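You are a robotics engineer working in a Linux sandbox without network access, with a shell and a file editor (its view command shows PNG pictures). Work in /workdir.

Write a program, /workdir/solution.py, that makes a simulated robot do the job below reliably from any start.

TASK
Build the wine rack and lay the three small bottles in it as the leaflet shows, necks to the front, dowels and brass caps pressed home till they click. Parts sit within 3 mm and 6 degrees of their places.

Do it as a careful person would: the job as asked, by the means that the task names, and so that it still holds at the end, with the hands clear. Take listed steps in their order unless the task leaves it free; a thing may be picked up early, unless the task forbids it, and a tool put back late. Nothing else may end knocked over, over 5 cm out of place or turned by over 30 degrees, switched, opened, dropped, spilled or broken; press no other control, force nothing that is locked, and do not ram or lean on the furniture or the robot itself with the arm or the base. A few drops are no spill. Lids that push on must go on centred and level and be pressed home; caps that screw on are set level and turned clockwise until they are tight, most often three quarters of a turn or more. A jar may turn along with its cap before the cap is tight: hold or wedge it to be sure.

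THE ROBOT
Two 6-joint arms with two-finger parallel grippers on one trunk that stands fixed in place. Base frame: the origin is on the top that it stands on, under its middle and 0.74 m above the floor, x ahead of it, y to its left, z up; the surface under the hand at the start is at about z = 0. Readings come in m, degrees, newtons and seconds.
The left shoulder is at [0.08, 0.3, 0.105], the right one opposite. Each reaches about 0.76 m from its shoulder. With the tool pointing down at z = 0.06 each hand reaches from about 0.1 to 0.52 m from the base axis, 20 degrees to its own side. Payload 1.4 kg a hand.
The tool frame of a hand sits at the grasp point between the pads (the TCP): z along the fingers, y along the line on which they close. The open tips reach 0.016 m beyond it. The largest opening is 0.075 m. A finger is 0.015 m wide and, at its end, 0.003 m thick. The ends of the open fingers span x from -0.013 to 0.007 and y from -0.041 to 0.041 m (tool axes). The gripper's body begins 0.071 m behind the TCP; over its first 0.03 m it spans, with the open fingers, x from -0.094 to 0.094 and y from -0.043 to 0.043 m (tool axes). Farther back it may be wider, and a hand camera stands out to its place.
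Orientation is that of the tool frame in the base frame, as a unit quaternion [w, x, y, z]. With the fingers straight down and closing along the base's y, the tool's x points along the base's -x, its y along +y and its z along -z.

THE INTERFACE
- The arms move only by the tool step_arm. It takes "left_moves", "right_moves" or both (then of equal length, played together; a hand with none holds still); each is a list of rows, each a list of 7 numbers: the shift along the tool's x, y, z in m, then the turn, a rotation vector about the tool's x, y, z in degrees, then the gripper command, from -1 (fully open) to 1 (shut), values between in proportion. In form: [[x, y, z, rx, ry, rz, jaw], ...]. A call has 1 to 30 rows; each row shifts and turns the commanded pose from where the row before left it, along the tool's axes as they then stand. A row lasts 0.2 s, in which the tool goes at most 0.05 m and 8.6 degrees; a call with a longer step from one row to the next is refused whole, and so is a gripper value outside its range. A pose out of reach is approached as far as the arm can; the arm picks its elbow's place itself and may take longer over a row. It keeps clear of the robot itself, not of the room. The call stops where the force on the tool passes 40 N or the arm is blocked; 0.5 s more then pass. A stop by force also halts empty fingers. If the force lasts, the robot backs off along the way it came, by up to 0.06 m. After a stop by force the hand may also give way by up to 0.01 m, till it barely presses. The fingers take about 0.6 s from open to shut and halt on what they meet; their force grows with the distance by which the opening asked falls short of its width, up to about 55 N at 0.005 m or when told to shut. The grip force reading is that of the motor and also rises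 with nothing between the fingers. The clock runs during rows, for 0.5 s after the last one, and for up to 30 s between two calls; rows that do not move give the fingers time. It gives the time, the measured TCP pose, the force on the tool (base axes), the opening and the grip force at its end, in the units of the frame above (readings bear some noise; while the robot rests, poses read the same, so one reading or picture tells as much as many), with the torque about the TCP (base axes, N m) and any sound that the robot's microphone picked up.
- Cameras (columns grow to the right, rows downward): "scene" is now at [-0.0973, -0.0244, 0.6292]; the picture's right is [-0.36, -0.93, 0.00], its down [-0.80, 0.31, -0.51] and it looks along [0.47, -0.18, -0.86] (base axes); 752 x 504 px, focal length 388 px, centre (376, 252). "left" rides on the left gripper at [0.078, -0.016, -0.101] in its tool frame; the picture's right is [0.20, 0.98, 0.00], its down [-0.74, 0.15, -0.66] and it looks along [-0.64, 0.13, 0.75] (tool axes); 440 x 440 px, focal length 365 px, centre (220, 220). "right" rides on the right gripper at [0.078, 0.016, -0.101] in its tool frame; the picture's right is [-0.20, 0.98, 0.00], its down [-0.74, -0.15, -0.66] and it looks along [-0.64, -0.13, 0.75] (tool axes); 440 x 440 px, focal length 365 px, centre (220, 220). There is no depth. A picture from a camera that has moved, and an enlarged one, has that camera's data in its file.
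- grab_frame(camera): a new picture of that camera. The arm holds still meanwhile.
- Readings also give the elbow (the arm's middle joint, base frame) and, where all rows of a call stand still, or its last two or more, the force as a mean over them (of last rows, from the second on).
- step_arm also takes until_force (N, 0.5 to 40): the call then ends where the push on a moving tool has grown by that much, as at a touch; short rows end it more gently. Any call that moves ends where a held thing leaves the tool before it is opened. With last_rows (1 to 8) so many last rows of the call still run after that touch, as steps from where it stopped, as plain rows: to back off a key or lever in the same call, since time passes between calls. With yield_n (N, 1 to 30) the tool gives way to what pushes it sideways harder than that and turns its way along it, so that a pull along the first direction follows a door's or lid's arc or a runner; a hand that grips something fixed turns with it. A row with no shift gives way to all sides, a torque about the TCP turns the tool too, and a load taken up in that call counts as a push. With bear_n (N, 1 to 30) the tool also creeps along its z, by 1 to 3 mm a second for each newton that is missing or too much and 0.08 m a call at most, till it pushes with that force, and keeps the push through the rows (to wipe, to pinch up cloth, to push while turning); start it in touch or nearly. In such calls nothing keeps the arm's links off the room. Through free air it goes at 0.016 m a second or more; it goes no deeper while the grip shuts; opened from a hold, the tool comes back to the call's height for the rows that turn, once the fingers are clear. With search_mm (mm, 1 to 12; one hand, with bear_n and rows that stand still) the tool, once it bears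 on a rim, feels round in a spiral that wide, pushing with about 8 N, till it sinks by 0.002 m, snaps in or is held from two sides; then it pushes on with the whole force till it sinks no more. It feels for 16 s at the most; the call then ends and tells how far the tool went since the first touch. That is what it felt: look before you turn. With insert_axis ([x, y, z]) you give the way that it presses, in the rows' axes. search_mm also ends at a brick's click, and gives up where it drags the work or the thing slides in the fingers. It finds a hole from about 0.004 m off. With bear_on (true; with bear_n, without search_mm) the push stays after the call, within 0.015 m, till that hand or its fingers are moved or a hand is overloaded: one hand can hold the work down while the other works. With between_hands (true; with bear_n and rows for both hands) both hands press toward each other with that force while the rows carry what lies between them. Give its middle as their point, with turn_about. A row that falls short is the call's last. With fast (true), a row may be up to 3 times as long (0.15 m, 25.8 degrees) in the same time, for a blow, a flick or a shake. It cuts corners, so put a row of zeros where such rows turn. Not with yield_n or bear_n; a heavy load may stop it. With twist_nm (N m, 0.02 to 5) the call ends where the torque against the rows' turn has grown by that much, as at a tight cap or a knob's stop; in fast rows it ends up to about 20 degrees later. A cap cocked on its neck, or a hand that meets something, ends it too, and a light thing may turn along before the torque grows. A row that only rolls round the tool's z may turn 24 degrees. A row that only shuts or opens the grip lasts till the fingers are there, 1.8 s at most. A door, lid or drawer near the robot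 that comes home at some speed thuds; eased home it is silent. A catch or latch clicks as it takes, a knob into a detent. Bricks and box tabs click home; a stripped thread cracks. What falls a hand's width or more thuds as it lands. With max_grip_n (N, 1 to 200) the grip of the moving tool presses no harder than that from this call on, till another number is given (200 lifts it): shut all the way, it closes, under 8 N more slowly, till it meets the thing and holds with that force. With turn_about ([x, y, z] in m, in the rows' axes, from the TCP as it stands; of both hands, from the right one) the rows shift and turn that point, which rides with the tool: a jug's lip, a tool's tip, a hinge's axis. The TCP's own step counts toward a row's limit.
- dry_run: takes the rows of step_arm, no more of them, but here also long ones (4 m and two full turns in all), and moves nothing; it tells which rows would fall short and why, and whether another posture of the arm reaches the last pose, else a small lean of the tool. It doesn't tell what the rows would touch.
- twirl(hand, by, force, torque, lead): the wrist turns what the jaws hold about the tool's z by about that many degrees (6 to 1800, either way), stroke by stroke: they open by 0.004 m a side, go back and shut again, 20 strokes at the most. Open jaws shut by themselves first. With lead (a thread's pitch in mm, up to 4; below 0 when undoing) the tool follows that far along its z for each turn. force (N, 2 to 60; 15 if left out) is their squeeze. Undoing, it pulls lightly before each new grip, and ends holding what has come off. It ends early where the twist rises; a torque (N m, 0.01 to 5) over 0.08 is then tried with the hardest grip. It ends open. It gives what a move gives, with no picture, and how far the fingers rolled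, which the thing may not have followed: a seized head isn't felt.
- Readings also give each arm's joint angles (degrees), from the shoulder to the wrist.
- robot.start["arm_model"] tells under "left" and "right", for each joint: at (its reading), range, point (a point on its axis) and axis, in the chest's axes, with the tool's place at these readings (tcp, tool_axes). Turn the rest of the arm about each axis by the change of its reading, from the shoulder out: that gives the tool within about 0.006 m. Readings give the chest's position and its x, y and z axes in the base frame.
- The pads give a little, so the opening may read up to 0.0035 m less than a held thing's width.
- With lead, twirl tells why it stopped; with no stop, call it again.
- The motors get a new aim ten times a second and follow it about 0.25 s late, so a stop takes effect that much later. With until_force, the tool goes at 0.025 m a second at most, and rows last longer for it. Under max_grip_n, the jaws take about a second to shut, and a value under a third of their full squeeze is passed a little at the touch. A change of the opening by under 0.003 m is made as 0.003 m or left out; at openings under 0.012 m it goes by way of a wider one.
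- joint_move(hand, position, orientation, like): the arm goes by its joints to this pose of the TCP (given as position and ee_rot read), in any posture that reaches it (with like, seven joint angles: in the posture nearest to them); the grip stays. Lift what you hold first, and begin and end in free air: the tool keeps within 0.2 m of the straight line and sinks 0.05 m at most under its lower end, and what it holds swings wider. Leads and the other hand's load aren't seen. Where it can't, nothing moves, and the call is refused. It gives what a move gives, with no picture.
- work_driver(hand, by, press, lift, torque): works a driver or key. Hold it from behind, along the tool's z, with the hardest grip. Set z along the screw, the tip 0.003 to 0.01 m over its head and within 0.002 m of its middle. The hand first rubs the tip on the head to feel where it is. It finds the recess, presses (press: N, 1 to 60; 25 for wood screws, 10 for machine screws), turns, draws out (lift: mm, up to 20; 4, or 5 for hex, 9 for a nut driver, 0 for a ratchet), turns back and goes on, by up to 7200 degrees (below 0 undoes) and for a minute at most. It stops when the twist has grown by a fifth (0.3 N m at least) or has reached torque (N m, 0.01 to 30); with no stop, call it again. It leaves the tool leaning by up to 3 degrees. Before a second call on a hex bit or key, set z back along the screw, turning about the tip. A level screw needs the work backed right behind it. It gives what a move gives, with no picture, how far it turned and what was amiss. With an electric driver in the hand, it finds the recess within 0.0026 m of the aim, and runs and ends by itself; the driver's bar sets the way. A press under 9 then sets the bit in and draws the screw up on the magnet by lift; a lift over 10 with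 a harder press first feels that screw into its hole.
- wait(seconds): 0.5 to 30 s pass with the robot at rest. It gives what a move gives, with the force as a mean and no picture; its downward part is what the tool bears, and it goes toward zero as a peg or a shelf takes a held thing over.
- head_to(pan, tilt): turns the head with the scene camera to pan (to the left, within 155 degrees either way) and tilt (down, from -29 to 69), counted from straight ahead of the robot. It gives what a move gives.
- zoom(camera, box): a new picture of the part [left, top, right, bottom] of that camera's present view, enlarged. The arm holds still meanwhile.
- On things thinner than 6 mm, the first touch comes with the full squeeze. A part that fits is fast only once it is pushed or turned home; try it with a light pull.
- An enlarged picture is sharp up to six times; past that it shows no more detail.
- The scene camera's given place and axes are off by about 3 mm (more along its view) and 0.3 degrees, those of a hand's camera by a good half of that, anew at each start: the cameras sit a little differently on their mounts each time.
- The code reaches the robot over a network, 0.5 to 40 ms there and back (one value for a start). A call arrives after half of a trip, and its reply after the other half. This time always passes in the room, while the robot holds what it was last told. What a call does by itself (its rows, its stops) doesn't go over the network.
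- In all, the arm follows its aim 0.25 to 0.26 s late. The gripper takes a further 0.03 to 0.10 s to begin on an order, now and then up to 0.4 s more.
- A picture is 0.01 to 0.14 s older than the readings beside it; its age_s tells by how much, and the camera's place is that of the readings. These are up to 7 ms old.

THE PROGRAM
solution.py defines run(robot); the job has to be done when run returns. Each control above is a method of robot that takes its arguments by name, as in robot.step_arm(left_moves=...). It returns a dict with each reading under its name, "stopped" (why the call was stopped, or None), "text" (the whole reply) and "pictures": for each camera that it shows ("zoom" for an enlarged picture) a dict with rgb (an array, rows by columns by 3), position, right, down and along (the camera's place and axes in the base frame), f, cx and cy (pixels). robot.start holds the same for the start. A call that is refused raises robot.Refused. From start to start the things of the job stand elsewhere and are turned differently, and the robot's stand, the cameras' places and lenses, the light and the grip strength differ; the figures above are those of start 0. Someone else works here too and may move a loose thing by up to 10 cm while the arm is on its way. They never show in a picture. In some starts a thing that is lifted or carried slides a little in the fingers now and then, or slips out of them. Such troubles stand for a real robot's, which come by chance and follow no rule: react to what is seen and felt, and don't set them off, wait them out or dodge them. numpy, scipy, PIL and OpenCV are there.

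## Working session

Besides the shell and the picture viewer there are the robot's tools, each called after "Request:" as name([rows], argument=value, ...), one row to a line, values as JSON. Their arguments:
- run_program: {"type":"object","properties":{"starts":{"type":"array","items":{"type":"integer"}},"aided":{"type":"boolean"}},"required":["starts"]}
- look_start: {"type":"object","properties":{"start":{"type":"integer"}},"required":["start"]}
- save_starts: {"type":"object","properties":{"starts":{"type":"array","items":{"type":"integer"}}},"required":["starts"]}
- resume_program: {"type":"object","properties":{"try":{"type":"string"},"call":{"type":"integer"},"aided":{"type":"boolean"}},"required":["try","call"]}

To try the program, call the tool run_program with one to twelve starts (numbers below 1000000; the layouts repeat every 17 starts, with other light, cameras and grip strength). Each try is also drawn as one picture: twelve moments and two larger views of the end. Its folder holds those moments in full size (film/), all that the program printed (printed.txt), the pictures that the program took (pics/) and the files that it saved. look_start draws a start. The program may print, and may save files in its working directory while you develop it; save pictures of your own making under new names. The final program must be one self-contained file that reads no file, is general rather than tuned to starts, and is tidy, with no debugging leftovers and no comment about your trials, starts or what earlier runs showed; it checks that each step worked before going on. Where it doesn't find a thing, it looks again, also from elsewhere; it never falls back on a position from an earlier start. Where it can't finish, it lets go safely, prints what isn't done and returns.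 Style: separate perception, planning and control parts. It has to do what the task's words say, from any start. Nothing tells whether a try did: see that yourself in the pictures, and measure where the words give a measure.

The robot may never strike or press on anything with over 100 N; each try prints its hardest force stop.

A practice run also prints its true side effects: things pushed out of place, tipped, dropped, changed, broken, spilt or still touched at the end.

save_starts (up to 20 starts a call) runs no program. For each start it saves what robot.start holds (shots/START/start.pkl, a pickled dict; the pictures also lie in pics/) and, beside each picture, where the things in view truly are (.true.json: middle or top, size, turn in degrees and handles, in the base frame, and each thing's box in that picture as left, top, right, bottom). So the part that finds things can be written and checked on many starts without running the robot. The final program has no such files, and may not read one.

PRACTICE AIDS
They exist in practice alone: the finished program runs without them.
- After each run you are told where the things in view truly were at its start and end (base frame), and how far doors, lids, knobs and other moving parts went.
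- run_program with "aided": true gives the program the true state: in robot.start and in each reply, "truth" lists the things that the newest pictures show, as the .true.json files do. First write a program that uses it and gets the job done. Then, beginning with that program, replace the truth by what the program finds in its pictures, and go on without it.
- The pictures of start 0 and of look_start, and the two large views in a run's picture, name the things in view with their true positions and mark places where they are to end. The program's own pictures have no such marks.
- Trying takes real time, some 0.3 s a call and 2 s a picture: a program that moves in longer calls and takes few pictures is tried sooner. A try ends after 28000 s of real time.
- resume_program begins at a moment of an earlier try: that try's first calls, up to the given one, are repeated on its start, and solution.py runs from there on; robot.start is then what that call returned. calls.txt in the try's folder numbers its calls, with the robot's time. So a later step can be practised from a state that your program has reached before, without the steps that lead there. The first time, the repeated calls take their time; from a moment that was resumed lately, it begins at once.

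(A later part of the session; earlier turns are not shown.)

```bash
cd /workdir && cat src/90_job.py; cat dev/hooks.py; cat dev/mk.sh
```

```text
# ======================================================================================
# The job
# ======================================================================================

# Tool poses (x, y, z in m, heading and lean in degrees) from which the hands' cameras overlook the bench
OUTLOOKS = {"right": [(0.27, -0.12, 0.15, 50, 15), (0.24, -0.03, 0.16, 75, 30), (0.27, -0.26, 0.15, -30, 12)],
            "left": [(0.24, 0.2, 0.16, -30, 15), (0.32, 0.2, 0.16, -85, 15)]}


class Job:
    """Decides what to do next from the state of the bench, and mends what goes wrong."""
    MOST_STEPS, MOST_TROUBLES, MOST_DRAGS = 110, 7, 6

    def __init__(self, robot):
        self.bench = Bench()
        self.skills = Skills(robot, self.bench)
        self.arms, self.eyes = self.skills.arms, self.skills.eyes
        self.tried, self.inspected = {part: [] for part in self.bench.parts}, set()
        self.drags, self.troubles, self.calibrated = 0, 0, False
        self.mishaps = (Missed, robot.Refused, np.linalg.LinAlgError)

    def park(self):
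        for arm in sorted(self.arms.values(), key=lambda arm: -np.abs(arm.angles - PARKED[arm.hand]).max()):
            if np.abs(arm.angles - PARKED[arm.hand]).max() > 5 * DEG:
                self.skills.go(arm, PARKED[arm.hand])

    def survey(self):
        """Finds all parts with the scene camera, with the arms out of its way."""
        self.park()
        self.arms["right"].sweep([ASIDE])
        view = self.eyes.mosaic()
        self.bench.review(view, "scene", insist=self.troubles > 2)
        self.inspected.clear()
        self.arms["right"].sweep([[ASIDE[0], PARKED["right"]]])

    def tour(self):
        """Looks the bench over with the hands' cameras, which also shows how far the arms are off their readings."""
        for hand, outlooks in OUTLOOKS.items():
            arm = self.arms[hand]
            for *point, heading, lean in outlooks:
                T = shift(*point) @ tool_turn(heading * DEG, lean * DEG)
                self.skills.travel(arm, arm.reach(Planner(self.bench).clear_of_all(hand, T)))
                view = self.eyes.shot(hand)
                for part, support in self.bench.look(view, hand).items():
                    if support < GONE:
                        self.bench.refute(part)
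                self.bench.search(view, hand, 1.3 if self.calibrated else 1.0)
        self.calibrated = True

    def facing(self):
        """The plinth's pose for building: between the boards, with its front to the robot."""
        boards, now = [board.pose for board in self.bench.known(*BOARDS)], self.bench.plinth.pose
        if len(boards) < 2:
            return level(*now[:2, 3], 0, -np.pi / 2)
        x, y = np.mean([T[:2, 3] for T in boards], 0)
        return level(x - 0.04, y, 0, np.mean([bearing(T[:, 0]) for T in boards]) - np.pi / 2)

    def carry(self, part, goals, place=None):
        """Makes the next move of a part's route to one of the goal poses; tells whether there is a route."""
        if part.toppled and part not in self.inspected:
            self.inspected.add(part)
            self.skills.inspect(part)
        planner = Planner(self.bench, part)
        if place and part.kind in RAILS and not part.upright:
            goals, place = planner.tipping_places(), None
        _, start, end, last = planner.route(goals, place is not None, self.tried[part])
        if start is None:
            return False
        self.tried[part].append((start.hand, start.grasp))
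        arm = self.skills.pick(part, start)
        if last and place:
            self.skills.fit(arm, place)
        else:
            self.skills.put_down(arm, [end.pose])
        return True

    def clear(self, part, keep_out=()):
        """Moves a loose part out of these circles and away from where the plinth is and is to be."""
        keep_out = [*keep_out, *((T[:3, 3], 0.175) for T in (self.bench.plinth.pose, self.facing()))]
        planner = Planner(self.bench, part)
        return self.carry(part, planner.resting_places(part.middle, planner.stances()[0], 8, keep_out))

    def loose(self, *kinds):
        return [part for part in self.bench.known(*kinds) if part.state == "loose" and part.kind not in ["plinth", *FIXTURES]]

    def adopt(self):
        """Takes on a loose part that is found in a free place."""
        for place in self.bench.free_places():
            for part in self.loose(place.kind):
                aside, up = place.error(inv(self.bench.plinth.pose) @ part.pose)
                if aside < 5 * MM and up < 9 * MM:
                    part.attach(self.bench.plinth, part.pose, spread(1, 1))
                    self.bench.fill(place, part)
                    return True
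        return False

    def flaw(self, place):
        """What is amiss with the part in a place, if anything."""
        aside, up = place.error(inv(self.bench.plinth.pose) @ place.part.pose)
        if place.clicks and not place.part.clicked:
            return "did not click"
        if place.clicks and place.part.state == "built in":
            return None
        if up > 2.4 * MM:
            return "is not fully down"
        return "is not square" if aside > (2.2 if place.local[2, 3] < 20 * MM or place.kind in BOTTLES else 4) * MM else None

    def fitted(self, *kinds):
        return [place for place in chain(*self.bench.steps) if place.part and place.part.state == "fitted" and (not kinds or place.kind in kinds)]

    def mend(self):
        for place in self.fitted():
            if place.mends < 2 and self.flaw(place):
                place.mends += 1
                if hold := Planner(self.bench, place.part).purchase():
                    self.skills.mend(place, hold)
                    return True
        return False

    def make_room(self):
        """Clears the plinth's surroundings and drags it to where the arms work well and its front faces the robot."""
        plinth, places, target = self.bench.plinth, self.bench.free_places(), self.facing()
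        now, kinds = plinth.pose, [place.kind for place in places]
        far, askew = norm(now[:2, 3] - target[:2, 3]) > 35 * MM, abs(bearing((inv(target) @ now)[:, 0])) > 10 * DEG
        cramped = far and any(place.kind == "dowel" and cramped_spot((now @ place.local)[:3, 3]) for place in places)
        due = (far or askew) and self.drags < self.MOST_DRAGS and not any(place.part for place in self.bench.steps[2])
        course = drag_course(now, target if due else now)
        for part in self.loose():
            skin = apply(part.pose, part.shape.skin)
            near = min(plinth.shape.distance(apply(inv(T), skin)).min() for T in course) < 8 * MM
            if near and (part.kind not in kinds or cramped) and self.clear(part):
                return True
        if cramped:
            course = drag_course(now, shift(*(target - now)[:3, 3]) @ now)[:3]
        for place in self.fitted(*(["dowel"] if cramped else RAILS)) if due else ():
            self.drags += 1
            if hold := Planner(self.bench, place.part).handle(course):
                self.skills.drag(place, hold, target)
                return True
        return False

    def build(self):
        """Takes a part to a free place, or else moves something that keeps it from being taken."""
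        plinth, places = self.bench.plinth, self.bench.free_places()
        if places[0].kind in ("dowel", "post", "cap"):
            places.sort(key=lambda place: -norm((plinth.pose @ place.local)[:2, 3] - (0.06, -0.3)))
        for place in places:
            home = plinth.pose @ place.local
            for part in sorted(self.loose(place.kind), key=lambda part: (not part.upright, norm(part.middle - home[:3, 3]))):
                if self.carry(part, [home], place):
                    return True
        return any(self.work_free(part) for part in self.loose(*(place.kind for place in places)))

    def work_free(self, part):
        """Makes room for the fingers at a part, by moving a neighbour or by nudging the part itself."""
        def gap(other):
            return other.shape.distance(apply(inv(other.pose) @ part.pose, part.shape.skin)).min()

        def clear(other):
            return self.clear(other, [(part.middle, part.shape.reach + 0.11)])

        neighbours = sorted((other for other in self.loose() if other is not part and gap(other) < 70 * MM), key=gap)
        if any(Planner(self.bench, part, [other]).picks(part.pose) and clear(other) for other in neighbours):
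            return True
        if (part.toppled or part.kind in RAILS) and (push := Planner(self.bench, part).nudge()):
            self.skills.nudge(part, *push)
            return True
        return any(map(clear, neighbours))

    def advance(self):
        """Does the next piece of work; tells whether there was any."""
        bench = self.bench
        if bench.stale:
            self.survey()
        if not self.calibrated:
            self.tour()
            return True
        needed = ["plinth"] + [place.kind for place in bench.free_places()]
        if bench.lost("plinth") or bench.lost(*needed) and not self.loose(*needed):
            self.tour()
            if bench.lost("plinth") or not self.loose(*needed):
                raise Missed(f"the {bench.lost(*needed)[0].kind} is nowhere to be seen")
        if self.adopt() or self.mend() or bench.free_places() and (self.make_room() or self.build()):
            return True
        if bench.free_places():
            raise Missed(f"there is no way to fit the {bench.free_places()[0].kind}")
        return False

    def free_hands(self):
        """Lifts the hands off what they were at, and sets down what they hold."""
        for arm in self.arms.values():
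            if np.abs(arm.angles - PARKED[arm.hand]).max() > 5 * DEG:
                arm.relax()
                with suppress(Missed):
                    self.skills.feel(arm)
                with suppress(Missed):
                    self.skills.rise(arm)
            for _ in range(2):
                if part := arm.load:
                    planner = Planner(self.bench, part)
                    goals = [T for stance in planner.stances() for T in planner.resting_places(part.middle, stance, 8)]
                    with suppress(Missed):
                        self.skills.put_down(arm, goals)
            if arm.load:
                self.skills.unload(arm)

    def work(self):
        """Goes on till a last survey shows nothing more to do, or too many troubles come in a row."""
        checked = False
        for _ in range(self.MOST_STEPS):
            try:
                if self.troubles:
                    self.free_hands()
                busy, self.troubles = self.advance(), 0
                if checked and not busy:
                    return
                checked = not busy
                self.bench.stale |= checked
            except self.mishaps as trouble:
                print(f"Trouble: {trouble}.")
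                self.troubles, self.bench.stale = self.troubles + 1, True
                if self.troubles == self.MOST_TROUBLES:
                    break
        for step in (self.free_hands, self.park):
            with suppress(*self.mishaps):
                step()

    def report(self):
        for place in chain(*self.bench.steps):
            if flaw := self.flaw(place) if place.part else "is not in its place":
                print(f"Not done: a {place.kind} {flaw}.")


def run(robot):
    job = Job(robot)
    job.work()
    job.report()


# ---------------- development hooks ----------------
import pickle, time, os, sys, traceback, functools, glob
np.set_printoptions(precision=1, suppress=True, linewidth=200)
NAMES = {'limestone plinth': 'plinth', 'two bottle back rail': 'low back rail', 'two bottle neck rail': 'low neck rail', 'one bottle back rail': 'top back rail', 'one bottle neck rail': 'top neck rail', 'brass post cap': 'cap', 'rack post': 'post', 'beech dowel': 'dowel', 'small rose bottle': 'rose', 'small merlot bottle': 'merlot', 'small chardonnay bottle': 'chardonnay'}
class Dev:
    n = 0; t = 0; troubles = 0; robot = None; depth = 0; pics = 0; truth = []; log = None; job = None; heard = []
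def say(*a):
    if Dev.log is None: Dev.log = open('dev.txt', 'a')
    print('%d %.0fs' % (Dev.n, Dev.t), ' ' * Dev.depth, *a, file=Dev.log); Dev.log.flush()
class Proxy:
    def __getattr__(self, name):
        if name.startswith('__'): raise AttributeError(name)
        if name in ('start', 'Refused'): return getattr(Dev.robot, name)
        def call(**kw):
            r = getattr(Dev.robot, name)(**kw)
            Dev.n += 1; Dev.t = r.get('t', Dev.t); Dev.last = r if 't' in r else Dev.last
            if r.get('truth'): Dev.truth = r['truth']
            for l in r['text'].splitlines():
                if l.startswith('heard'): say('!!', l)
            if r.get('stopped'): say('!! stopped', r['stopped'])
            s = dict(r); s['pictures'] = {c: {k: v for k, v in p.items() if k != 'rgb'} for c, p in r.get('pictures', {}).items()}
            with open('log.pkl', 'ab') as f: pickle.dump((Dev.n, name, kw, s), f)
            return r
        return call
def pname(p): return p.kind.replace(' rail', '').replace(' ', '_') + (str([q for q in Dev.job.bench.parts if q.kind == p.kind].index(p)) if p.kind in ('dowel', 'post', 'cap') else '')
def short(a):
    if isinstance(a, Part): return pname(a) + str(np.round(a.middle * 1e3).astype(int))
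    if isinstance(a, Hold): return 'hold(%s lean %d x %d z %d slack %.0f cost %.1f head %d side %.0f ledge %.1f)' % (a.hand, np.degrees(np.arctan2(a.grasp.tool[0, 2], -a.grasp.tool[2, 2])), a.grasp.tool[0, 3] * 1e3, a.grasp.tool[2, 3] * 1e3, a.slack * 1e3, a.cost, np.degrees(bearing(-a.tool[:, 0])), a.sidestep * 1e3, a.ledge * 1e3)
    if isinstance(a, Arm): return a.hand
    if isinstance(a, Place): return 'place(%s %d %d)' % (a.kind, a.local[0, 3] * 1e3, a.local[1, 3] * 1e3)
    return ''
def trace(cls, name, after=None, quiet=False):
    f = getattr(cls, name)
    @functools.wraps(f)
    def g(self, *a, **k):
        if not quiet: say(name, *map(short, a))
        Dev.depth += 1
        try: r = f(self, *a, **k)
        except Missed as e:
            if not getattr(e, 'said', 0): say('** ', e); e.said = 1; Dev.troubles += 1
            raise
        finally: Dev.depth -= 1
        if after: say(' ' + name + ':', after(self, r, *a, **k))
        return r
    setattr(cls, name, g)
def rel(p):
    pl = Dev.job.bench.plinth; T = inv(pl.pose) @ p.pose
    return '%s at %s ax %s' % (pname(p), T[:3, 3] * 1e3, np.degrees(T[:2, 2]) if p.kind not in BOTTLES else np.degrees(T[[0, 2], 2])) + (' yaw %.1f' % np.degrees(wrap(bearing(T[:, 0]), np.pi)) if p.kind in RAILS else '')
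def terr(p):
    c = [q for q in Dev.truth if NAMES.get(q['name']) == p.kind and norm(p.middle - q['centre']) < .02]
    return 'err %s' % ((p.middle - min(c, key=lambda q: norm(p.middle - q['centre']))['centre']) * 1e3) if c else ''
def state(arm):
    return 'F %s gap %.1f ' % (np.array(Dev.last[arm.hand + '_force']), arm.gap * 1e3) + (rel(arm.load) + ' ' + terr(arm.load) if arm.load else 'tool %s' % (arm.tool[:3, 3] * 1e3))
def inhand(arm):
    T = inv(arm.load.offset); return 'inhand %s lean %.1f roll %.1f' % (T[:3, 3] * 1e3, np.degrees(np.arctan2(T[0, 2], -T[2, 2])), np.degrees(T[1, 2]))
_look = Bench.look
def look(self, view, camera, slide=None):
    before = {p: p.middle for p in self.known()}; t = time.process_time()
    if Dev.keep: pickle.dump((self, camera, slide, View(view.rgb, view.f, view.c, view.T)), open('look%03d.pkl' % Dev.n, 'wb'))
    s = _look(self, view, camera, slide); t = time.process_time() - t
    out = []
    for p, v in s.items():
        if p.kind == 'finger':
            if v < .5: out.append('fin %.2f' % v)
        elif p.state == 'held' or v < .6 or norm(p.middle - before[p]) > .001 or len(s) < 6:
            out.append('%s %.2f' % (pname(p), v) + (' d%s' % ((p.middle - before[p]) * 1e3) if norm(p.middle - before[p]) > .0005 else ''))
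    say('look', camera, 'f%d n%d cpu%.1f' % (view.f, len(s), t), '|'.join(out))
    im = view.rgb.copy(); back = inv(self.cameras[camera].pose)
    parts = self.known() + (self.linkages[camera].fingers if camera in SIDE else [])
    cov = [(a, back @ b, c) for a, b, c in self.covers(camera, parts)]; Ms = [(p.shape, back @ p.pose, 0.) for p in parts]
    for i, (sh, M, _) in enumerate(Ms):
        P = apply(M, sh.skin)
        if not (view.inside(view.pixels(P)) & (P[:, 2] > .02)).any(): continue
        X, D, W = visible_edges(view, sh, M, Ms[:i] + Ms[i + 1:] + cov, 4)
        for u in np.round(project_edges(view, M, X, D)[0]).astype(int): im[u[1], u[0]] = (0, 255, 255)
    cv2.imwrite('v%03d.jpg' % Dev.n, im[..., ::-1], [cv2.IMWRITE_JPEG_QUALITY, 93, cv2.IMWRITE_JPEG_SAMPLING_FACTOR, cv2.IMWRITE_JPEG_SAMPLING_FACTOR_444])
    return s
Bench.look = look
def errors(job):
    out = []
    for q in Dev.truth:
        c = job.bench.known(NAMES.get(q['name'], '?'))
        if c:
            p = min(c, key=lambda p: norm(p.middle - q['centre'])); e = (p.middle - q['centre']) * 1e3
            if norm(e) > 4: out.append('%s %s' % (pname(p), e))
    return ' '.join(out)
for n in ('grip', 'unload', 'put_down', 'thread', 'drag', 'lay', 'mend', 'nudge'): trace(Skills, n)
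trace(Skills, 'true_up', lambda s, r, arm, *a: state(arm), True)
trace(Bench, 'refute'); trace(Skills, 'inspect', lambda s, r, p: short(p) + ' ' + terr(p))
trace(Job, 'clear')
trace(Skills, 'fit', lambda s, r, arm, place: rel(place.part) + ' ' + terr(place.part) + ' plinth ' + terr(s.bench.plinth) if place.part else 'NOT PLACED')
trace(Skills, 'seat', lambda s, r, arm, *a: state(arm), True)
_refit = Bench.refit
def refit(self, view, camera, part):
    before = part.pose; r = _refit(self, view, camera, part); d = untwist(inv(before) @ part.pose)
    if norm(d) > 1e-9 or part.state != 'held': say('~~ refit', pname(part), part.state, '%.2f' % r, (part.pose - before)[:3, 3] * 1e3, np.degrees(d[3:]))
    return r
Bench.refit = refit
_see = Skills.see
def see(self, camera, *a, **k):
    try: return _see(self, camera, *a, **k)
    finally:
        if camera in SIDE and self.arms[camera].load: say('  ' + inhand(self.arms[camera]), terr(self.arms[camera].load))
Skills.see = see
trace(Skills, 'see', None, True); trace(Skills, 'go', None, True); trace(Skills, 'pick', None, True)
trace(Arm, 'close', lambda s, r, *a: state(s), True)
trace(Arm, 'land', lambda s, r, *a: state(s), True)
trace(Arm, 'push', lambda s, r, *a: '%.0f ' % a[2] + state(s), True)
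trace(Arm, 'haul', lambda s, r, T, *a: 'miss %s %.1fdeg ' % ((T[:3, 3] - s.tool[:3, 3]) * 1e3, np.degrees(untwist(T @ inv(s.tool))[5])) + state(s), True)
trace(Arm, 'aim', lambda s, r, *a, **k: 'off %.1f ' % (r[1] * 1e3) + state(s), True)
trace(Job, 'survey', lambda s, r: 'lost %s ' % [p.kind for p in s.bench.lost()] + errors(s))
trace(Job, 'tour', lambda s, r: ' '.join('%s off %s cam %s' % (h, np.degrees(s.bench.belief.mean[s.bench.linkages[h].offsets]), s.bench.belief.mean[s.bench.cameras[h].block][:3] * 1e3) for h in SIDE))
trace(Job, 'free_hands')
_advance = Job.advance
class Stop(Exception): pass
def advance(self):
    tried, self.tried, mishaps, self.mishaps = self.tried, {}, self.mishaps, None
    for v in self.eyes.lenses.values(): v.cache = {}; v.__dict__.pop('tone', None)
    with open('state%03d.pkl' % Dev.n, 'wb') as f: pickle.dump({'job': self, 'n': Dev.n}, f)
    self.tried, self.mishaps = tried, mishaps
    done = sum(bool(p.part) for s in self.bench.steps for p in s)
    say('== advance', done, 'cpu %.0f' % time.process_time(), errors(self))
    if done >= CFG.get('stop', 99) or Dev.troubles >= CFG.get('troubles', 99): raise Stop()
    for p in self.fitted():
        if self.flaw(p) and p.mends < 2: say('?? flaw', self.flaw(p), rel(p.part), terr(p.part))
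    return _advance(self)
Job.advance = advance
_sweep = Arm.sweep
def sweep(self, legs, *a, **k):
    """drop test: opens the jaws part way along a carry"""
    drops = CFG.get('drops')
    if drops and self.load and self.load.state == 'held':
        if not hasattr(Dev, 'rng'):
            Dev.rng = np.random.default_rng(int(abs(Dev.robot.start['pictures']['scene']['position'][0]) * 1e7)); Dev.plan = {kinds: n for kinds, n in drops}
        for kinds in Dev.plan:
            if any(s in self.load.kind for s in kinds.split()) and Dev.plan[kinds] > 0 and Dev.rng.random() < .6:
                Dev.plan[kinds] -= 1; follow = self.follow
                def cut(path, **kw):
                    del self.follow; n = max(2, int(len(path) * Dev.rng.uniform(.15, .95))); cmds = self.lead(path)
                    say('DROP', short(self.load), 'at', apply(self.linkage.at(path[n - 1]) @ self.load.offset, self.load.shape.middle) * 1e3)
                    self.send(cmds + cmds[-1:], [self.jaw] * max(n - 1, 1) + [jaw_for(self.width + .02)] * (len(cmds) + 1 - max(n - 1, 1)))
                self.follow = cut; break
    return _sweep(self, legs, *a, **k)
Arm.sweep = sweep
trace(Job, 'advance', None, True)
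class Unp(pickle.Unpickler):
    def find_class(self, m, n): return globals()[n] if n in globals() and isinstance(globals()[n], type) and not m.startswith(('numpy', 'scipy')) else super().find_class(m, n)
_run = run
def run(robot):
    Dev.robot, Dev.last, Dev.keep = robot, robot.start, CFG.get('keep')
    pickle.dump(dict(robot.start), open('start.pkl', 'wb'))
    if __name__ not in sys.modules or not hasattr(sys.modules[__name__], 'Job'):
        import types; m = types.ModuleType(__name__); m.__dict__.update(globals()); sys.modules[__name__] = m
    try:
        if robot.start.get('t', 1) > 0 and 'resume' in CFG:
            d = Unp(open(CFG['resume'], 'rb')).load(); job = Dev.job = d['job']; Dev.n = d['n']
            job.tried = {p: [] for p in job.bench.parts}; job.mishaps = (Missed, robot.Refused)
            for p in job.bench.parts: p.shape = SHAPES[p.kind]
            if 'exec' in CFG: exec(CFG['exec'], globals(), {'job': job})
            job.work(); job.report()
        else:
            init = Job.__init__
            def hooked(self, r): Dev.job = self; init(self, r)
            Job.__init__ = hooked
            _run(Proxy())
    except Stop: pass
    except Exception: say(traceback.format_exc()); print(traceback.format_exc()[-600:])
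    job = Dev.job
    print('done', sum(bool(p.part) for s in job.bench.steps for p in s), 'troubles', Dev.troubles, 't', Dev.t, 'cpu %.0f' % time.process_time(), 'MB', __import__('resource').getrusage(0).ru_maxrss // 1024)
#!/bin/bash
# mk.sh 'dict(stop=4)' builds the dev solution; mk.sh final builds the clean one
cd /workdir
if [ "$1" = final ]; then cat src/[1-9]*.py > solution.py; else (cat src/[1-9]*.py dev/hooks.py; echo "CFG = ${1:-dict()}") > solution.py; fi
python -m py_compile solution.py && echo built
```

```bash
cd /workdir && cat src/55_bench.py
```

```text
# ======================================================================================
# Perception: what is known of the bench
# ======================================================================================

SEEN, GONE = 0.38, 0.22
SEARCH_ORDER = [(BOARDS, 0.4), (["plinth"], 0.5), (["leaflet"], 0.45), (BOTTLES, 0.45), (RAILS, 0.6),
                (["cap"], 0.55), (["post"], 0.55), (["dowel"], 0.48)]


def bridge(along, heights):
    """The heights at -1 and 1 of the line that lies on these points like a stick with its middle at 0."""
    a, b = along < -0.05, along > 0.05
    slopes = (heights[b] - heights[a, None]) / (along[b] - along[a, None])
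    middles = heights[b] - slopes * along[b]
    best = middles.argmax()
    return middles.flat[best] + slopes.flat[best] * np.array([-1, 1])


class Bench:
    """The kit's parts, the arms and the cameras, kept up to date from pictures."""

    def __init__(self):
        self.belief = Belief()
        self.linkages = {hand: Linkage(self.belief, hand) for hand in SIDE}
        self.cameras = {hand: Frame(self.belief, self.linkages[hand], np.eye(4), spread([1.2, 1.2, 2], 0.15)) for hand in SIDE}
        self.cameras["scene"] = Frame(self.belief, None, np.eye(4), spread([3, 3, 5], 0.3))
        self.parts = [Part(self.belief, kind, SHAPES[kind]) for kind in KIT]
        self.plinth, self.steps = self.parts[KIT.index("plinth")], leaflet()
        self.plinth.local = turn(EZ, -135 * DEG)
        self.refuted, self.stale = [], True

    def known(self, *kinds):
        return [part for part in self.parts if part.state != "lost" and (not kinds or part.kind in kinds)]

    def lost(self, *kinds):
        return [part for part in self.parts if part.state == "lost" and (not kinds or part.kind in kinds)]

    def free_places(self):
        """The empty places of the first step that has any."""
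        return next((free for step in self.steps if (free := [place for place in step if not place.part])), [])

    def fill(self, place, part):
        """Notes a part as being in its place, whereby those of the steps before are built in."""
        place.part, part.state = part, "fitted"
        for step in takewhile(lambda step: place not in step, self.steps):
            for earlier in step:
                earlier.part.state = "built in"

    def leave(self, place, T):
        """Notes that a hand has left a part in its place at about T, as far as holes and pegs allow."""
        home, up = self.plinth.pose @ place.local, place.error(inv(self.plinth.pose) @ T)[1]
        if place.kind not in BOTTLES:
            T = pose(T[:3, :3], (*home[:2, 3], T[2, 3]))
        place.part.attach(self.plinth, above(T, -up * (place.part.clicked or up < 0)), spread(1, 1.5))

    def vacate(self, part):
        part.state, part.clicked = "loose", False
        for place in chain(*self.steps):
            if place.part is part:
                place.part = None

    def lose(self, part):
        self.vacate(part)
        part.attach(None, part.pose, np.zeros((6, 6)))
        part.state = "lost"

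    def refute(self, part):
        """Notes that a close look did not find a part where it was thought to be."""
        self.stale = True
        if part.state == "loose" and part.kind not in ["plinth", *FIXTURES]:
            self.refuted.append((part.kind, part.middle))
            self.lose(part)

    def touch(self, part, point, support, height):
        """Takes in that a point of one part rests on another at this height in its frame."""
        (A, JA), (B, JB) = part.linear(self.belief.mean), support.linear(self.belief.mean)
        spot = apply(A, point)
        self.belief.observe(np.r_[EZ, np.cross(spot, EZ)] @ (JA - JB), height - apply(inv(B), spot)[2], 0.5 * MM)

    def ground(self, X, without=None):
        """The height of what lies under these places."""
        height = np.zeros(len(X))
        for part in self.known(*SUPPORTS):
            near = norm(X[:, :2] - part.middle[:2]) < part.shape.reach
            if part is not without and part.state != "held" and near.any():
                height[near] = np.maximum(height[near], part.shape.top(part.pose, X[near]))
        return height

    def set_down(self, part, T, eye=None, shifts=3.0, yaw=3.0):
        """Lets a part come to rest near T: it sinks or rises on the rays from the eye, or else straight."""
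        def raised(point, height):
            return point + height * (EZ if eye is None else (eye - point) / (eye[2] - point[2]))

        shape, bar = part.shape, part.kind in RAILS
        if bar:
            T = rolled(shape, T, -wrap(roll_of(T), np.pi / 2))
        for _ in range(2):
            ground = self.ground(apply(T, shape.core), part) * (part.kind not in ["plinth", *FIXTURES])
            sunk = ground - apply(T, shape.skin)[:, 2]
            if bar:
                ends = apply(T, [(-110 * MM, 0, 0), (110 * MM, 0, 0)])
                a, b = map(raised, ends, bridge(shape.skin[:, 0] / (110 * MM), sunk))
                T = pose(rot(np.cross(T[:3, 0], unit(b - a)), 1.0) @ T[:3, :3], (a + b) / 2)
            else:
                T = pose(T[:3, :3], raised(T[:3, 3], np.percentile(sunk, 99)))
        upright = T[2, 2] > 0.995
        sure = np.ptp(ground) < 0.3 * MM and (upright or bar) or part.kind == "cap" and upright
        lying = isinstance(shape, Turned) and T[2, 2] < 0.85
        flat = lying and np.ptp(ground) < 0.3 * MM and abs(T[2, 2]) < 0.05
        tilt, rise = (0.05, 0.15) if sure else (1.5, 0.7) if flat or part.kind in BOTTLES else (8, 3) if lying else (2.5, 2.5)
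        cov = spread([shifts, shifts, rise], [tilt * (3 if bar else 1), tilt, 2.5 * yaw if lying else yaw])
        part.attach(None, T, cov, level(*apply(T, shape.middle), bearing(T[:, 0])))

    def covers(self, camera, without=()):
        """What may hide things from a camera, as shapes, poses and margins."""
        pieces = [(part.shape, part.pose, 0.0) for part in self.known() if part not in without]
        for hand, linkage in self.linkages.items():
            if hand == camera:
                pieces += [(PALM, linkage.pose, 3 * MM)]
                pieces += [(finger.shape, finger.pose, 1.2 * MM) for finger in linkage.fingers if finger not in without]
            else:
                pieces += [(shape, T, 8 * MM) for shape, T in linkage.body(linkage.angles)]
        return pieces

    def match(self, view, camera, parts, slide=(), without=()):
        return align(self.belief, view, self.cameras[camera], parts, self.covers(camera, [*parts, *without]), slide)

    def accept(self, match):
        self.belief.mean, self.belief.cov = match.mean, match.cov

    def around(self, view, camera, part):
        return view.crop(view.pixels(apply(inv(self.cameras[camera].pose) @ part.pose, part.shape.skin)), 45)

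    def shown(self, view, camera, part):
        """The share of a part's outline that the picture would show."""
        back = inv(self.cameras[camera].pose)
        covers = [(shape, back @ T, grow) for shape, T, grow in self.covers(camera, [part])]
        M = back @ part.pose
        P = apply(M, part.shape.outline(inv(M)[:3, 3], part.shape.reach / 8)[0])
        return np.mean(view.inside(view.pixels(P)) & (P[:, 2] > 0.02) & uncovered(P, covers))

    def look(self, view, camera, slide=None):
        """Takes in a picture; tells for each part that it shows well enough how well its edges were met.

        The parts in slide (by default all that are not held) may lie far off, all by the same amount.
        """
        slide = [part for part in self.parts if part.state != "held"] if slide is None else slide
        back, parts = inv(self.cameras[camera].pose), []
        for part in self.known():
            P = apply(back @ part.pose, part.shape.skin)
            if (view.inside(view.pixels(P)) & (P[:, 2] > 0.02)).sum() > 3:
                parts.append(part)
                part.doubt(spread([0.12, 0.12, 0.03], 0.03))
        if camera in SIDE:
            parts += self.linkages[camera].fingers
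            self.belief.loosen(self.linkages[camera].rest, spread(0.12, 0.04))
        support, astray = {}, []
        for last in (False, False, True):
            if parts:
                match = self.match(view, camera, parts, slide, astray)
                support.update({part: match.support[part] for part in parts if match.seen[part] > 10})
                self.stale |= any(match.support[part] < GONE and match.seen[part] > 25 and part.state == "loose" for part in parts)
                poor = [part for part in parts if support.get(part, 1) < SEEN and part.kind != "finger"]
                if not poor or last:
                    self.accept(match)
                    break
                astray += poor
                parts = [part for part in parts if part not in astray]
        return support

    def refit(self, view, camera, part):
        """Takes it that a part has moved or slid, by as little as will do, if the picture shows so; gives its support."""
        def skin(match):
            return apply(inv(self.cameras[camera].linear(match.mean)[0]) @ part.linear(match.mean)[0], part.shape.skin)

        if part.parent is None:
            axes, doubts = shift(*part.middle), [spread([s, s, 0.05], [0.02, 0.02, s]) for s in (2, 8)]
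        elif part.parent is self.plinth:
            axes, doubts = shift(*part.middle), [spread(1.5, 3)]
        else:
            axes, doubts = part.parent.pose, [spread([s, 0.1, s], [0.2, 2 * s, 0.2]) for s in (1.3, 5, 12)]
        mean, cov, near = self.belief.mean.copy(), self.belief.cov.copy(), norm(apply(inv(axes) @ part.pose, part.shape.skin)) < 50 * MM
        stayed = self.match(view, camera, [part], [part])
        for doubt in doubts:
            part.doubt(doubt, axes)
            moved = self.match(view, camera, [part], [part])
            if moved.support[part] > max(0.6, stayed.support[part] - 0.05):
                break
        way = norm(np.cross(skin(moved) - skin(stayed), unit(skin(stayed))))[near].max(initial=0)
        if moved.support[part] > max(0.5, stayed.support[part] + (0.12 if way < 1.3 * MM else -0.05)):
            self.accept(moved)
            return moved.support[part]
        self.belief.mean, self.belief.cov = mean, cov
        return stayed.support[part]

    def overlaps(self, part):
        skin = apply(part.pose, 0.7 * part.shape.skin + 0.3 * part.shape.middle)
        others = [other for other in self.known() if other is not part and (other.kind in BOARDS) == (part.kind in BOARDS)]
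        return any(np.mean(other.shape.distance(apply(inv(other.pose), skin)) < -1.5 * MM) > 0.08 for other in others)

    def put(self, view, camera, part, T, board=None):
        """Supposes a lost part at T, free or in a board's seat; tells whether it could be seen there."""
        if board:
            part.attach(board, T, spread([1, 1, 3], 2) if board is self.plinth else spread([1, 1, 0.4], 1))
        else:
            self.set_down(part, T, self.cameras[camera].pose[:3, 3])
        return self.shown(view, camera, part) > 0.25 and not self.overlaps(part)

    def test(self, search, view, camera, part, T, board=None):
        """How well a lost part fits the picture near T, and the match."""
        for _ in range(2):
            if not self.put(view, camera, part, T, board):
                return 0.0, None
            close = self.around(view, camera, part)
            match = self.match(close, camera, [part])
            T = part.linear(match.mean)[0]
            if board or match.support[part] < 0.35:
                break
        if part.shape.reach > 50 * MM or board:
            return match.support[part], match
        seen = self.cameras[camera].pose @ inv(self.cameras[camera].linear(match.mean)[0]) @ T
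        return (search.merit(close, part.shape, seen, self.covers(camera, [part])) + match.support[part]) / 2, match

    def trials(self, search, view, camera, kind):
        """Poses that are worth testing for a lost part, each with the board whose seat it is."""
        part, (board_kind, seats) = self.lost(kind)[0], SLOTS.get(kind, ("", []))
        seats = [(board.pose @ T, board) for board in self.known(board_kind) for T in seats]
        seats += [(above(plinth.pose @ place.local, height), plinth) for plinth in self.known("plinth")
                  for place in self.free_places() if place.kind == kind for height in (0, 8 * MM)]
        found = [seat for seat in seats if search.tint(kind, seat[0]) > 0.5]
        for group in stances(kind):
            free = ((T, None) for T in islice(search.propose(kind, group), 30) if self.put(view, camera, part, T))
            found += islice(free, len(self.lost(kind)) + 3)
        return found

    def search(self, view, camera, leniency=1.0):
        """Looks for the lost parts all over a picture, the large ones first."""
        def merit(kind, T, board):
            part = self.lost(kind)[0]
            fit, match = self.test(search, view, camera, part, T, board)
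            return fit - 0.15 * sum(other == kind and norm(spot - part.middle) < 12 * MM for other, spot in self.refuted), match

        def explain():
            search.back = inv(self.cameras[camera].pose)
            for part in filterfalse(explained.__contains__, self.known()):
                explained.append(part)
                search.explain(part.shape, part.pose, self.covers(camera, [part]))
                if part.kind in ["leaflet", *BOTTLES]:
                    search.block(part.shape, part.pose)

        if not self.lost():
            return
        search, explained = Search(view, self.cameras[camera].pose, self.ground, leniency), []
        explain()
        for kinds, least in SEARCH_ORDER:
            trials = [(kind, *trial) for kind in kinds if self.lost(kind) for trial in self.trials(search, view, camera, kind)]
            merits = [merit(kind, T, board)[0] + 0.1 * bool(board) + 0.05 * T[2, 2] for kind, T, board in trials]
            for index in np.argsort(merits)[::-1]:
                kind = trials[index][0]
                if merits[index] > 0.7 * least and self.lost(kind):
                    fit, match = merit(*trials[index])
                    if fit > least:
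                        self.accept(match)
                        self.lost(kind)[0].state = "loose"
                        explain()

    def review(self, view, camera, insist):
        """Drops the parts that a picture does not show where they were, and searches it for all that are lost."""
        for _ in range(2):
            support, facing = self.look(view, camera), self.plinth.pose[:, 0]
            adrift = self.plinth.state == "lost" or support.get(self.plinth, 1) < SEEN
            for part in self.known():
                least = {"loose": SEEN, "fitted": GONE}.get(part.state, 0)
                if support.get(part, 1) < least and not (adrift and part.parent is self.plinth):
                    self.lose(part)
            self.search(view, camera)
            if insist or any(part.shape.reach > 50 * MM for part in self.lost()):
                self.search(view, camera, 1.6)
            if facing @ self.plinth.pose[:, 0] < 0:
                self.plinth.reframe(self.plinth.pose @ turn(EZ, np.pi))
            if not adrift or all(part.parent is not self.plinth for part in self.parts):
                break
        self.stale = False
```

```bash
cd /workdir && cat dev/ps.py dev/st.py dev/tr.sh; grep -n "" runs/023_start148/dev.txt | sed -n '1,400p' | grep -n -i -E "advance|\*\*|grip|stopped|nudge" | cut -c1-200 | tail -60
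```

```text
"""ps.py RUN [N] [steps]: plays the job on from a saved state with the skills replaced by their planned outcomes (checks ways too)"""
import sys,time,numpy as np,st
def play(m,job,steps=12,verbose=True):
    b=job.bench;S=m.Skills;log=[]
    def say(*a):
        log.append(' '.join(map(str,a)))
        if verbose: print('  ',*a,flush=True)
    for a in job.arms.values(): a.linkage.update(m.PARKED[a.hand],.075);a.load=None
    def go(self,arm,angles,gap=None):
        load=np.zeros((0,3)) if arm.load is None else m.apply(arm.load.offset,arm.load.shape.skin)
        legs=m.Planner(b).way(arm.hand,arm.angles,angles,max(arm.gap,gap or 0),load)
        if legs is None: raise m.Missed('no free way')
        arm.gap=arm.gap if gap is None else gap;arm.linkage.update(angles,arm.gap)
    def glide(self,T,*a,**k): self.linkage.update(self.reach(T),self.gap)
    def close(self,f): self.gap=self.want
    def open_(self,g): self.gap=g
    _grip=S.grip
    def grip(self,part,hold):
        say('grip',m.short(part),m.short(hold),'room %.0f'%(1e3*m.Planner(b).own_room(hold.hand,self.arms[hold.hand].reach(hold.tool),hold.opening)));self.arms[hold.hand].want=hold.grasp.width-.0012;return _grip(self,part,hold)
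    def thread(self,arm,place,spin): glide(arm,b.plinth.pose@place.local@spin@m.inv(arm.load.offset));say('fit',m.short(place))
    def seat(self,arm,place,spin): arm.load.clicked=True
    def drag(self,place,hold,target):
        say('drag',m.short(place),m.short(hold));b.plinth.attach(None,target if not place.clicks else m.shift(*(target-b.plinth.pose)[:3,3])@b.plinth.pose,m.spread(1,1))
    _put=S.put_down
    def put(self,arm,goals):
        p=arm.load;_put(self,arm,goals);say('put',m.short(p),'up %.2f roll %.0f'%(p.pose[2,2],np.degrees(m.roll_of(p.pose))))
    _n=S.nudge
    def nudge(self,part,*a): _n(self,part,*a);say('nudge',m.short(part),m.short(a[0]))
    nothing=lambda *a,**k:None
    S.go,S.grip,S.thread,S.lay,S.seat,S.drag,S.put_down,S.nudge=go,grip,thread,thread,seat,drag,put,nudge
    S.see=lambda *a,**k:{};S.inspect=nothing;m.Arm.glide=m.Arm.arrive=glide;m.Arm.aim=lambda *a,**k:(0,0);m.Arm.close=close;m.Arm.open=open_;m.Arm.relax=nothing
    m.say=nothing;m.Job.survey=m.Job.tour=nothing;job.calibrated=True
    for k in range(steps):
        b.stale=False;t=time.process_time()
        try:
            if not m._advance(job): say('DONE');break
        except m.Missed as e:
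            say('**',e)
            job.troubles+=1
            if job.troubles>3: break
            job.free_hands()
        if time.process_time()-t>6: say('cpu %.0f'%(time.process_time()-t))
    return log
def from_bench(s):
    m,job=st.load('022_start119',1);b=m.Unp(open(f'/workdir/dev/bench{s}.pkl','rb')).load()
    job.bench=job.skills.bench=job.eyes.bench=b;job.tried={p:[] for p in b.parts}
    for p in b.parts:p.shape=m.SHAPES[p.kind]
    for h,a in job.arms.items(): a.linkage=b.linkages[h]
    if b.plinth.pose[:,0]@m.turn(m.EZ,-135*m.DEG)[:,0]<0: b.plinth.reframe(b.plinth.pose@m.turn(m.EZ,np.pi))
    return m,job
if __name__=='__main__':
    m,job=from_bench(sys.argv[1]) if sys.argv[1].isdigit() else st.load(sys.argv[1],int(sys.argv[2]) if len(sys.argv)>2 else None)
    play(m,job,int(sys.argv[3]) if len(sys.argv)>3 else 8)
"""st.load('019_start112', 135) -> module, job"""
import glob, numpy as np
from replay import module
def load(run, n=None, m=None):
    m = m or module()
    f = run if run.endswith('.pkl') else f'/workdir/runs/{run}/state{n:03d}.pkl' if n else sorted(glob.glob(f'/workdir/runs/{run}/state*.pkl'))[-1]
    job = m.Unp(open(f, 'rb')).load()['job']; m.Dev.job = job
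    job.tried = {p: [] for p in job.bench.parts}
    job.troubles = getattr(job, 'troubles', 0)
    for p in job.bench.parts: p.shape = m.SHAPES[p.kind]
    return m, job
#!/bin/bash
# tr.sh RUN [lines before] : what led to each trouble
grep -n -B${2:-8} -A1 -E '\*\*|Traceback' /workdir/runs/$1/dev.txt | cut -d- -f2- | sed -E 's/ +/ /g; s/cpu[0-9.]+ //' | cut -c1-${3:-170}
1:1:1 1s   == advance 0 cpu 1 
12:12:35 72s   == advance 0 cpu 34 plinth [ 7.4 -3.4  0. ] post2 [ 8.2 -2.2 -1. ] post0 [ 7.8 -2.4 -1. ] post1 [ 7.7 -2.5 -0.9] post3 [ 7.5 -2.5 -1. ] low_back [ 7.9 -2.5 -0. ] low_neck [ 7.9 -2.8 -0.
13:13:35 72s    grip dowel1[169  30  35] hold(right lean 14 x 0 z 37 slack 9 cost 0.1 head 74 side 0 ledge 0.0)
35:35:62 111s   == advance 1 cpu 36 plinth [ 7.4 -3.3  0.1] post2 [ 8.3 -2.2 -1.1] post0 [ 7.8 -2.3 -1. ] post1 [ 7.8 -2.2 -0.9] post3 [ 7.8 -2.3 -0.9] low_back [ 7.9 -2.5 -0.1] low_neck [ 7.9 -2.7 -0
36:36:62 111s    grip dowel0[170  92  35] hold(right lean 14 x 0 z 37 slack 9 cost 0.3 head 74 side 0 ledge 0.0)
57:57:88 144s   == advance 2 cpu 38 plinth [ 7.3 -3.3  0.1] post2 [ 8.3 -2.2 -1.1] post0 [ 7.9 -2.1 -1. ] post1 [ 8.  -2.1 -0.9] post3 [ 7.5 -2.2 -0.9] low_back [ 7.8 -2.4 -0.1] low_neck [ 8.  -2.7 -0
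58:58:88 144s    grip dowel3[170 216  35] hold(right lean 35 x 0 z 37 slack 9 cost 3.2 head 45 side 0 ledge 0.0)
80:80:112 177s   == advance 3 cpu 40 plinth [ 7.2 -3.3  0.1] post2 [ 8.4 -2.1 -1. ] post0 [ 8.  -2.1 -1. ] post1 [ 8.  -2.1 -0.9] post3 [ 7.5 -2.3 -0.9] low_back [ 7.8 -2.3 -0.2] low_neck [ 8.1 -2.7 -
86:86:123 198s    grip dowel2[ 97 145   5] hold(left lean -90 x 10 z 24 slack 9 cost 2.5 head -11 side 0 ledge 0.0)
88:88:130 217s     **  the arm fell short
90:90:133 220s   == advance 3 cpu 46 plinth [ 7.1 -3.4  0.1] post2 [ 8.2 -2.2 -1.1] post0 [ 7.7 -2.3 -1. ] post1 [ 7.8 -2.4 -0.8] post3 [ 7.3 -2.4 -0.8] low_back [ 7.6 -2.2 -0.2] low_neck [ 7.9 -2.7 -
99:99:156 252s    grip dowel2[ 97 145   5] hold(left lean -90 x 10 z 24 slack 9 cost 3.5 head 168 side 0 ledge 0.0)
101:101:164 276s     **  the arm fell short
103:103:167 279s   == advance 3 cpu 53 plinth [ 7.1 -3.3  0.1] post2 [ 8. -2. -1.] post0 [ 7.6 -2.1 -1. ] post1 [ 7.7 -2.1 -0.9] post3 [ 7.2 -2.2 -0.9] low_back [ 7.6 -2.2 -0.2] low_neck [ 7.7 -2.6 -0
112:112:191 316s    grip dowel2[ 98 145   5] hold(left lean -90 x 11 z 24 slack 9 cost 4.1 head -11 side 0 ledge 0.0)
114:114:198 336s     **  the arm fell short
116:116:201 339s   == advance 3 cpu 61 plinth [ 7.2 -3.3  0.1] post2 [ 8. -2. -1.] post0 [ 7.5 -2.  -0.9] post1 [ 7.6 -2.3 -0.8] post3 [ 7.2 -2.3 -0.9] low_back [ 7.7 -2.2 -0.3] low_neck [ 7.7 -2.6 -0
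125:125:225 371s    grip dowel2[ 99 145   5] hold(right lean -90 x 10 z 24 slack 9 cost 6.4 head -12 side 0 ledge 0.0)
126:126:225 371s      **  no free way
128:128:227 388s   == advance 3 cpu 77 plinth [ 7.2 -3.3  0.1] post2 [ 8.  -1.9 -1. ] post0 [ 7.5 -2.1 -0.9] post1 [ 7.6 -2.1 -0.8] post3 [ 7.2 -2.2 -0.9] low_back [ 7.7 -2.2 -0.3] low_neck [ 7.7 -2.6
137:137:250 423s    grip dowel2[ 99 145   5] hold(left lean -90 x 11 z 24 slack 9 cost 4.9 head -11 side 0 ledge 0.0)
139:139:258 442s     **  the arm fell short
141:141:261 446s   == advance 3 cpu 84 plinth [ 7.2 -3.3  0.1] post2 [ 8.  -1.9 -1. ] post0 [ 7.5 -2.  -0.9] post1 [ 7.6 -2.2 -0.8] post3 [ 7.2 -2.2 -0.9] low_back [ 7.7 -2.2 -0.3] low_neck [ 7.7 -2.6
150:150:284 477s    grip dowel2[ 99 145   5] hold(right lean -90 x 10 z 24 slack 9 cost 7.2 head -12 side 0 ledge 0.0)
151:151:284 477s      **  no free way
153:153:286 493s   == advance 3 cpu 99 plinth [ 7.2 -3.3  0.1] post2 [ 8.  -1.9 -1. ] post0 [ 7.5 -2.1 -0.9] post1 [ 7.6 -2.1 -0.8] post3 [ 7.2 -2.3 -0.9] low_back [ 7.7 -2.2 -0.3] low_neck [ 7.7 -2.6
162:162:310 527s    grip dowel2[ 99 145   5] hold(left lean -90 x 10 z 24 slack 9 cost 5.6 head -12 side 0 ledge 0.0)
171:171:332 568s   == advance 3 cpu 106 plinth [ 7.  -3.1  0.1] post2 [ 8.1 -1.9 -1. ] post0 [ 7.5 -2.1 -0.8] post1 [ 7.7 -2.3 -0.8] post3 [ 7.3 -2.2 -0.9] low_back [ 7.8 -2.2 -0.4] low_neck [ 7.8 -2.
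172:172:332 568s    grip dowel2[ 210 -100   22] hold(right lean -46 x 10 z 38 slack 9 cost 2.4 head 90 side 0 ledge 0.0)
181:181:351 602s   == advance 3 cpu 110 plinth [ 7.4 -3.5  0.1] post2 [ 8.3 -2.  -1. ] post0 [ 7.8 -2.2 -0.8] post1 [ 7.8 -2.4 -0.8] post3 [ 7.3 -2.2 -0.8] low_back [ 7.8 -2.3 -0.4] low_neck [ 7.9 -2.
182:182:351 602s    grip dowel2[ 329 -189   40] hold(right lean 14 x 0 z 37 slack 9 cost 2.4 head 30 side 0 ledge 0.0)
205:205:376 635s   == advance 4 cpu 111 plinth [ 7.4 -3.5  0.1] post2 [ 8.3 -2.1 -1. ] post0 [ 7.7 -2.2 -0.8] post1 [ 7.9 -2.5 -0.8] post3 [ 7.4 -2.3 -0.8] low_back [ 7.8 -2.2 -0.4] low_neck [ 7.9 -2.
206:206:376 635s    grip low_back[271 123  19] hold(right lean 10 x 0 z 19 slack 9 cost 2.1 head 89 side 0 ledge 0.0)
213:213:386 652s     **  the low back rail slipped out
215:215:388 654s   == advance 4 cpu 112 plinth [ 7.3 -3.5  0.1] post2 [ 8.3 -1.9 -1. ] post0 [ 7.9 -2.3 -0.9] post1 [ 7.8 -2.3 -0.8] post3 [ 7.4 -2.3 -0.8] low_neck [ 7.9 -2.7 -0.1] top_back [ 7.9 -2.
224:224:412 685s    grip low_back[307  22  45] hold(right lean 20 x 0 z 19 slack 9 cost 1.3 head 55 side 0 ledge 0.0)
242:242:437 716s   == advance 5 cpu 119 plinth [ 7.3 -3.2  0.1] post2 [ 8.3 -2.  -1. ] post0 [ 7.9 -2.  -0.9] post1 [ 7.6 -2.2 -0.8] post3 [ 7.2 -2.2 -0.8] low_back [ 6.6 -2.6 -0.3] low_neck [ 8.1 -2.
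244:244:437 716s    grip low_back[ 259 -207   26] hold(right lean 0 x 0 z 18 slack 9 cost 0.2 head -26 side 0 ledge 0.0)
267:267:467 752s   == advance 5 cpu 122 plinth [ 7.1 -3.   0. ] post2 [ 8.2 -2.  -1. ] post0 [ 7.8 -2.1 -0.9] post1 [ 7.5 -2.3 -0.8] post3 [ 7.3 -2.2 -0.8] low_back [ 6.8 -3.8  1.7] low_neck [ 7.9 -2.
270:270:467 752s    grip low_back[ 303 -153   28] hold(right lean 10 x 0 z 19 slack 9 cost 0.2 head 90 side 0 ledge 0.0)
282:282:481 765s   == advance 5 cpu 123 plinth [ 7.2 -3.1  0. ] post2 [ 8.2 -2.  -1. ] post0 [ 7.8 -2.1 -0.9] post1 [ 7.5 -2.3 -0.8] post3 [ 7.3 -2.2 -0.8] low_back [ 6.1 -2.4  1. ] low_neck [ 7.8 -2.
283:283:481 765s    grip low_neck[319 122  25] hold(right lean 20 x 0 z 19 slack 9 cost 0.9 head 89 side 0 ledge 0.0)
301:301:505 795s   == advance 6 cpu 125 plinth [ 7.3 -3.1  0. ] post2 [ 8.1 -1.9 -1. ] post0 [ 8.1 -2.1 -0.9] post1 [ 7.7 -2.2 -0.8] post3 [ 7.4 -2.2 -0.8] low_back [ 6.3 -2.4 -0.1] low_neck [ 7.1 -2.
```

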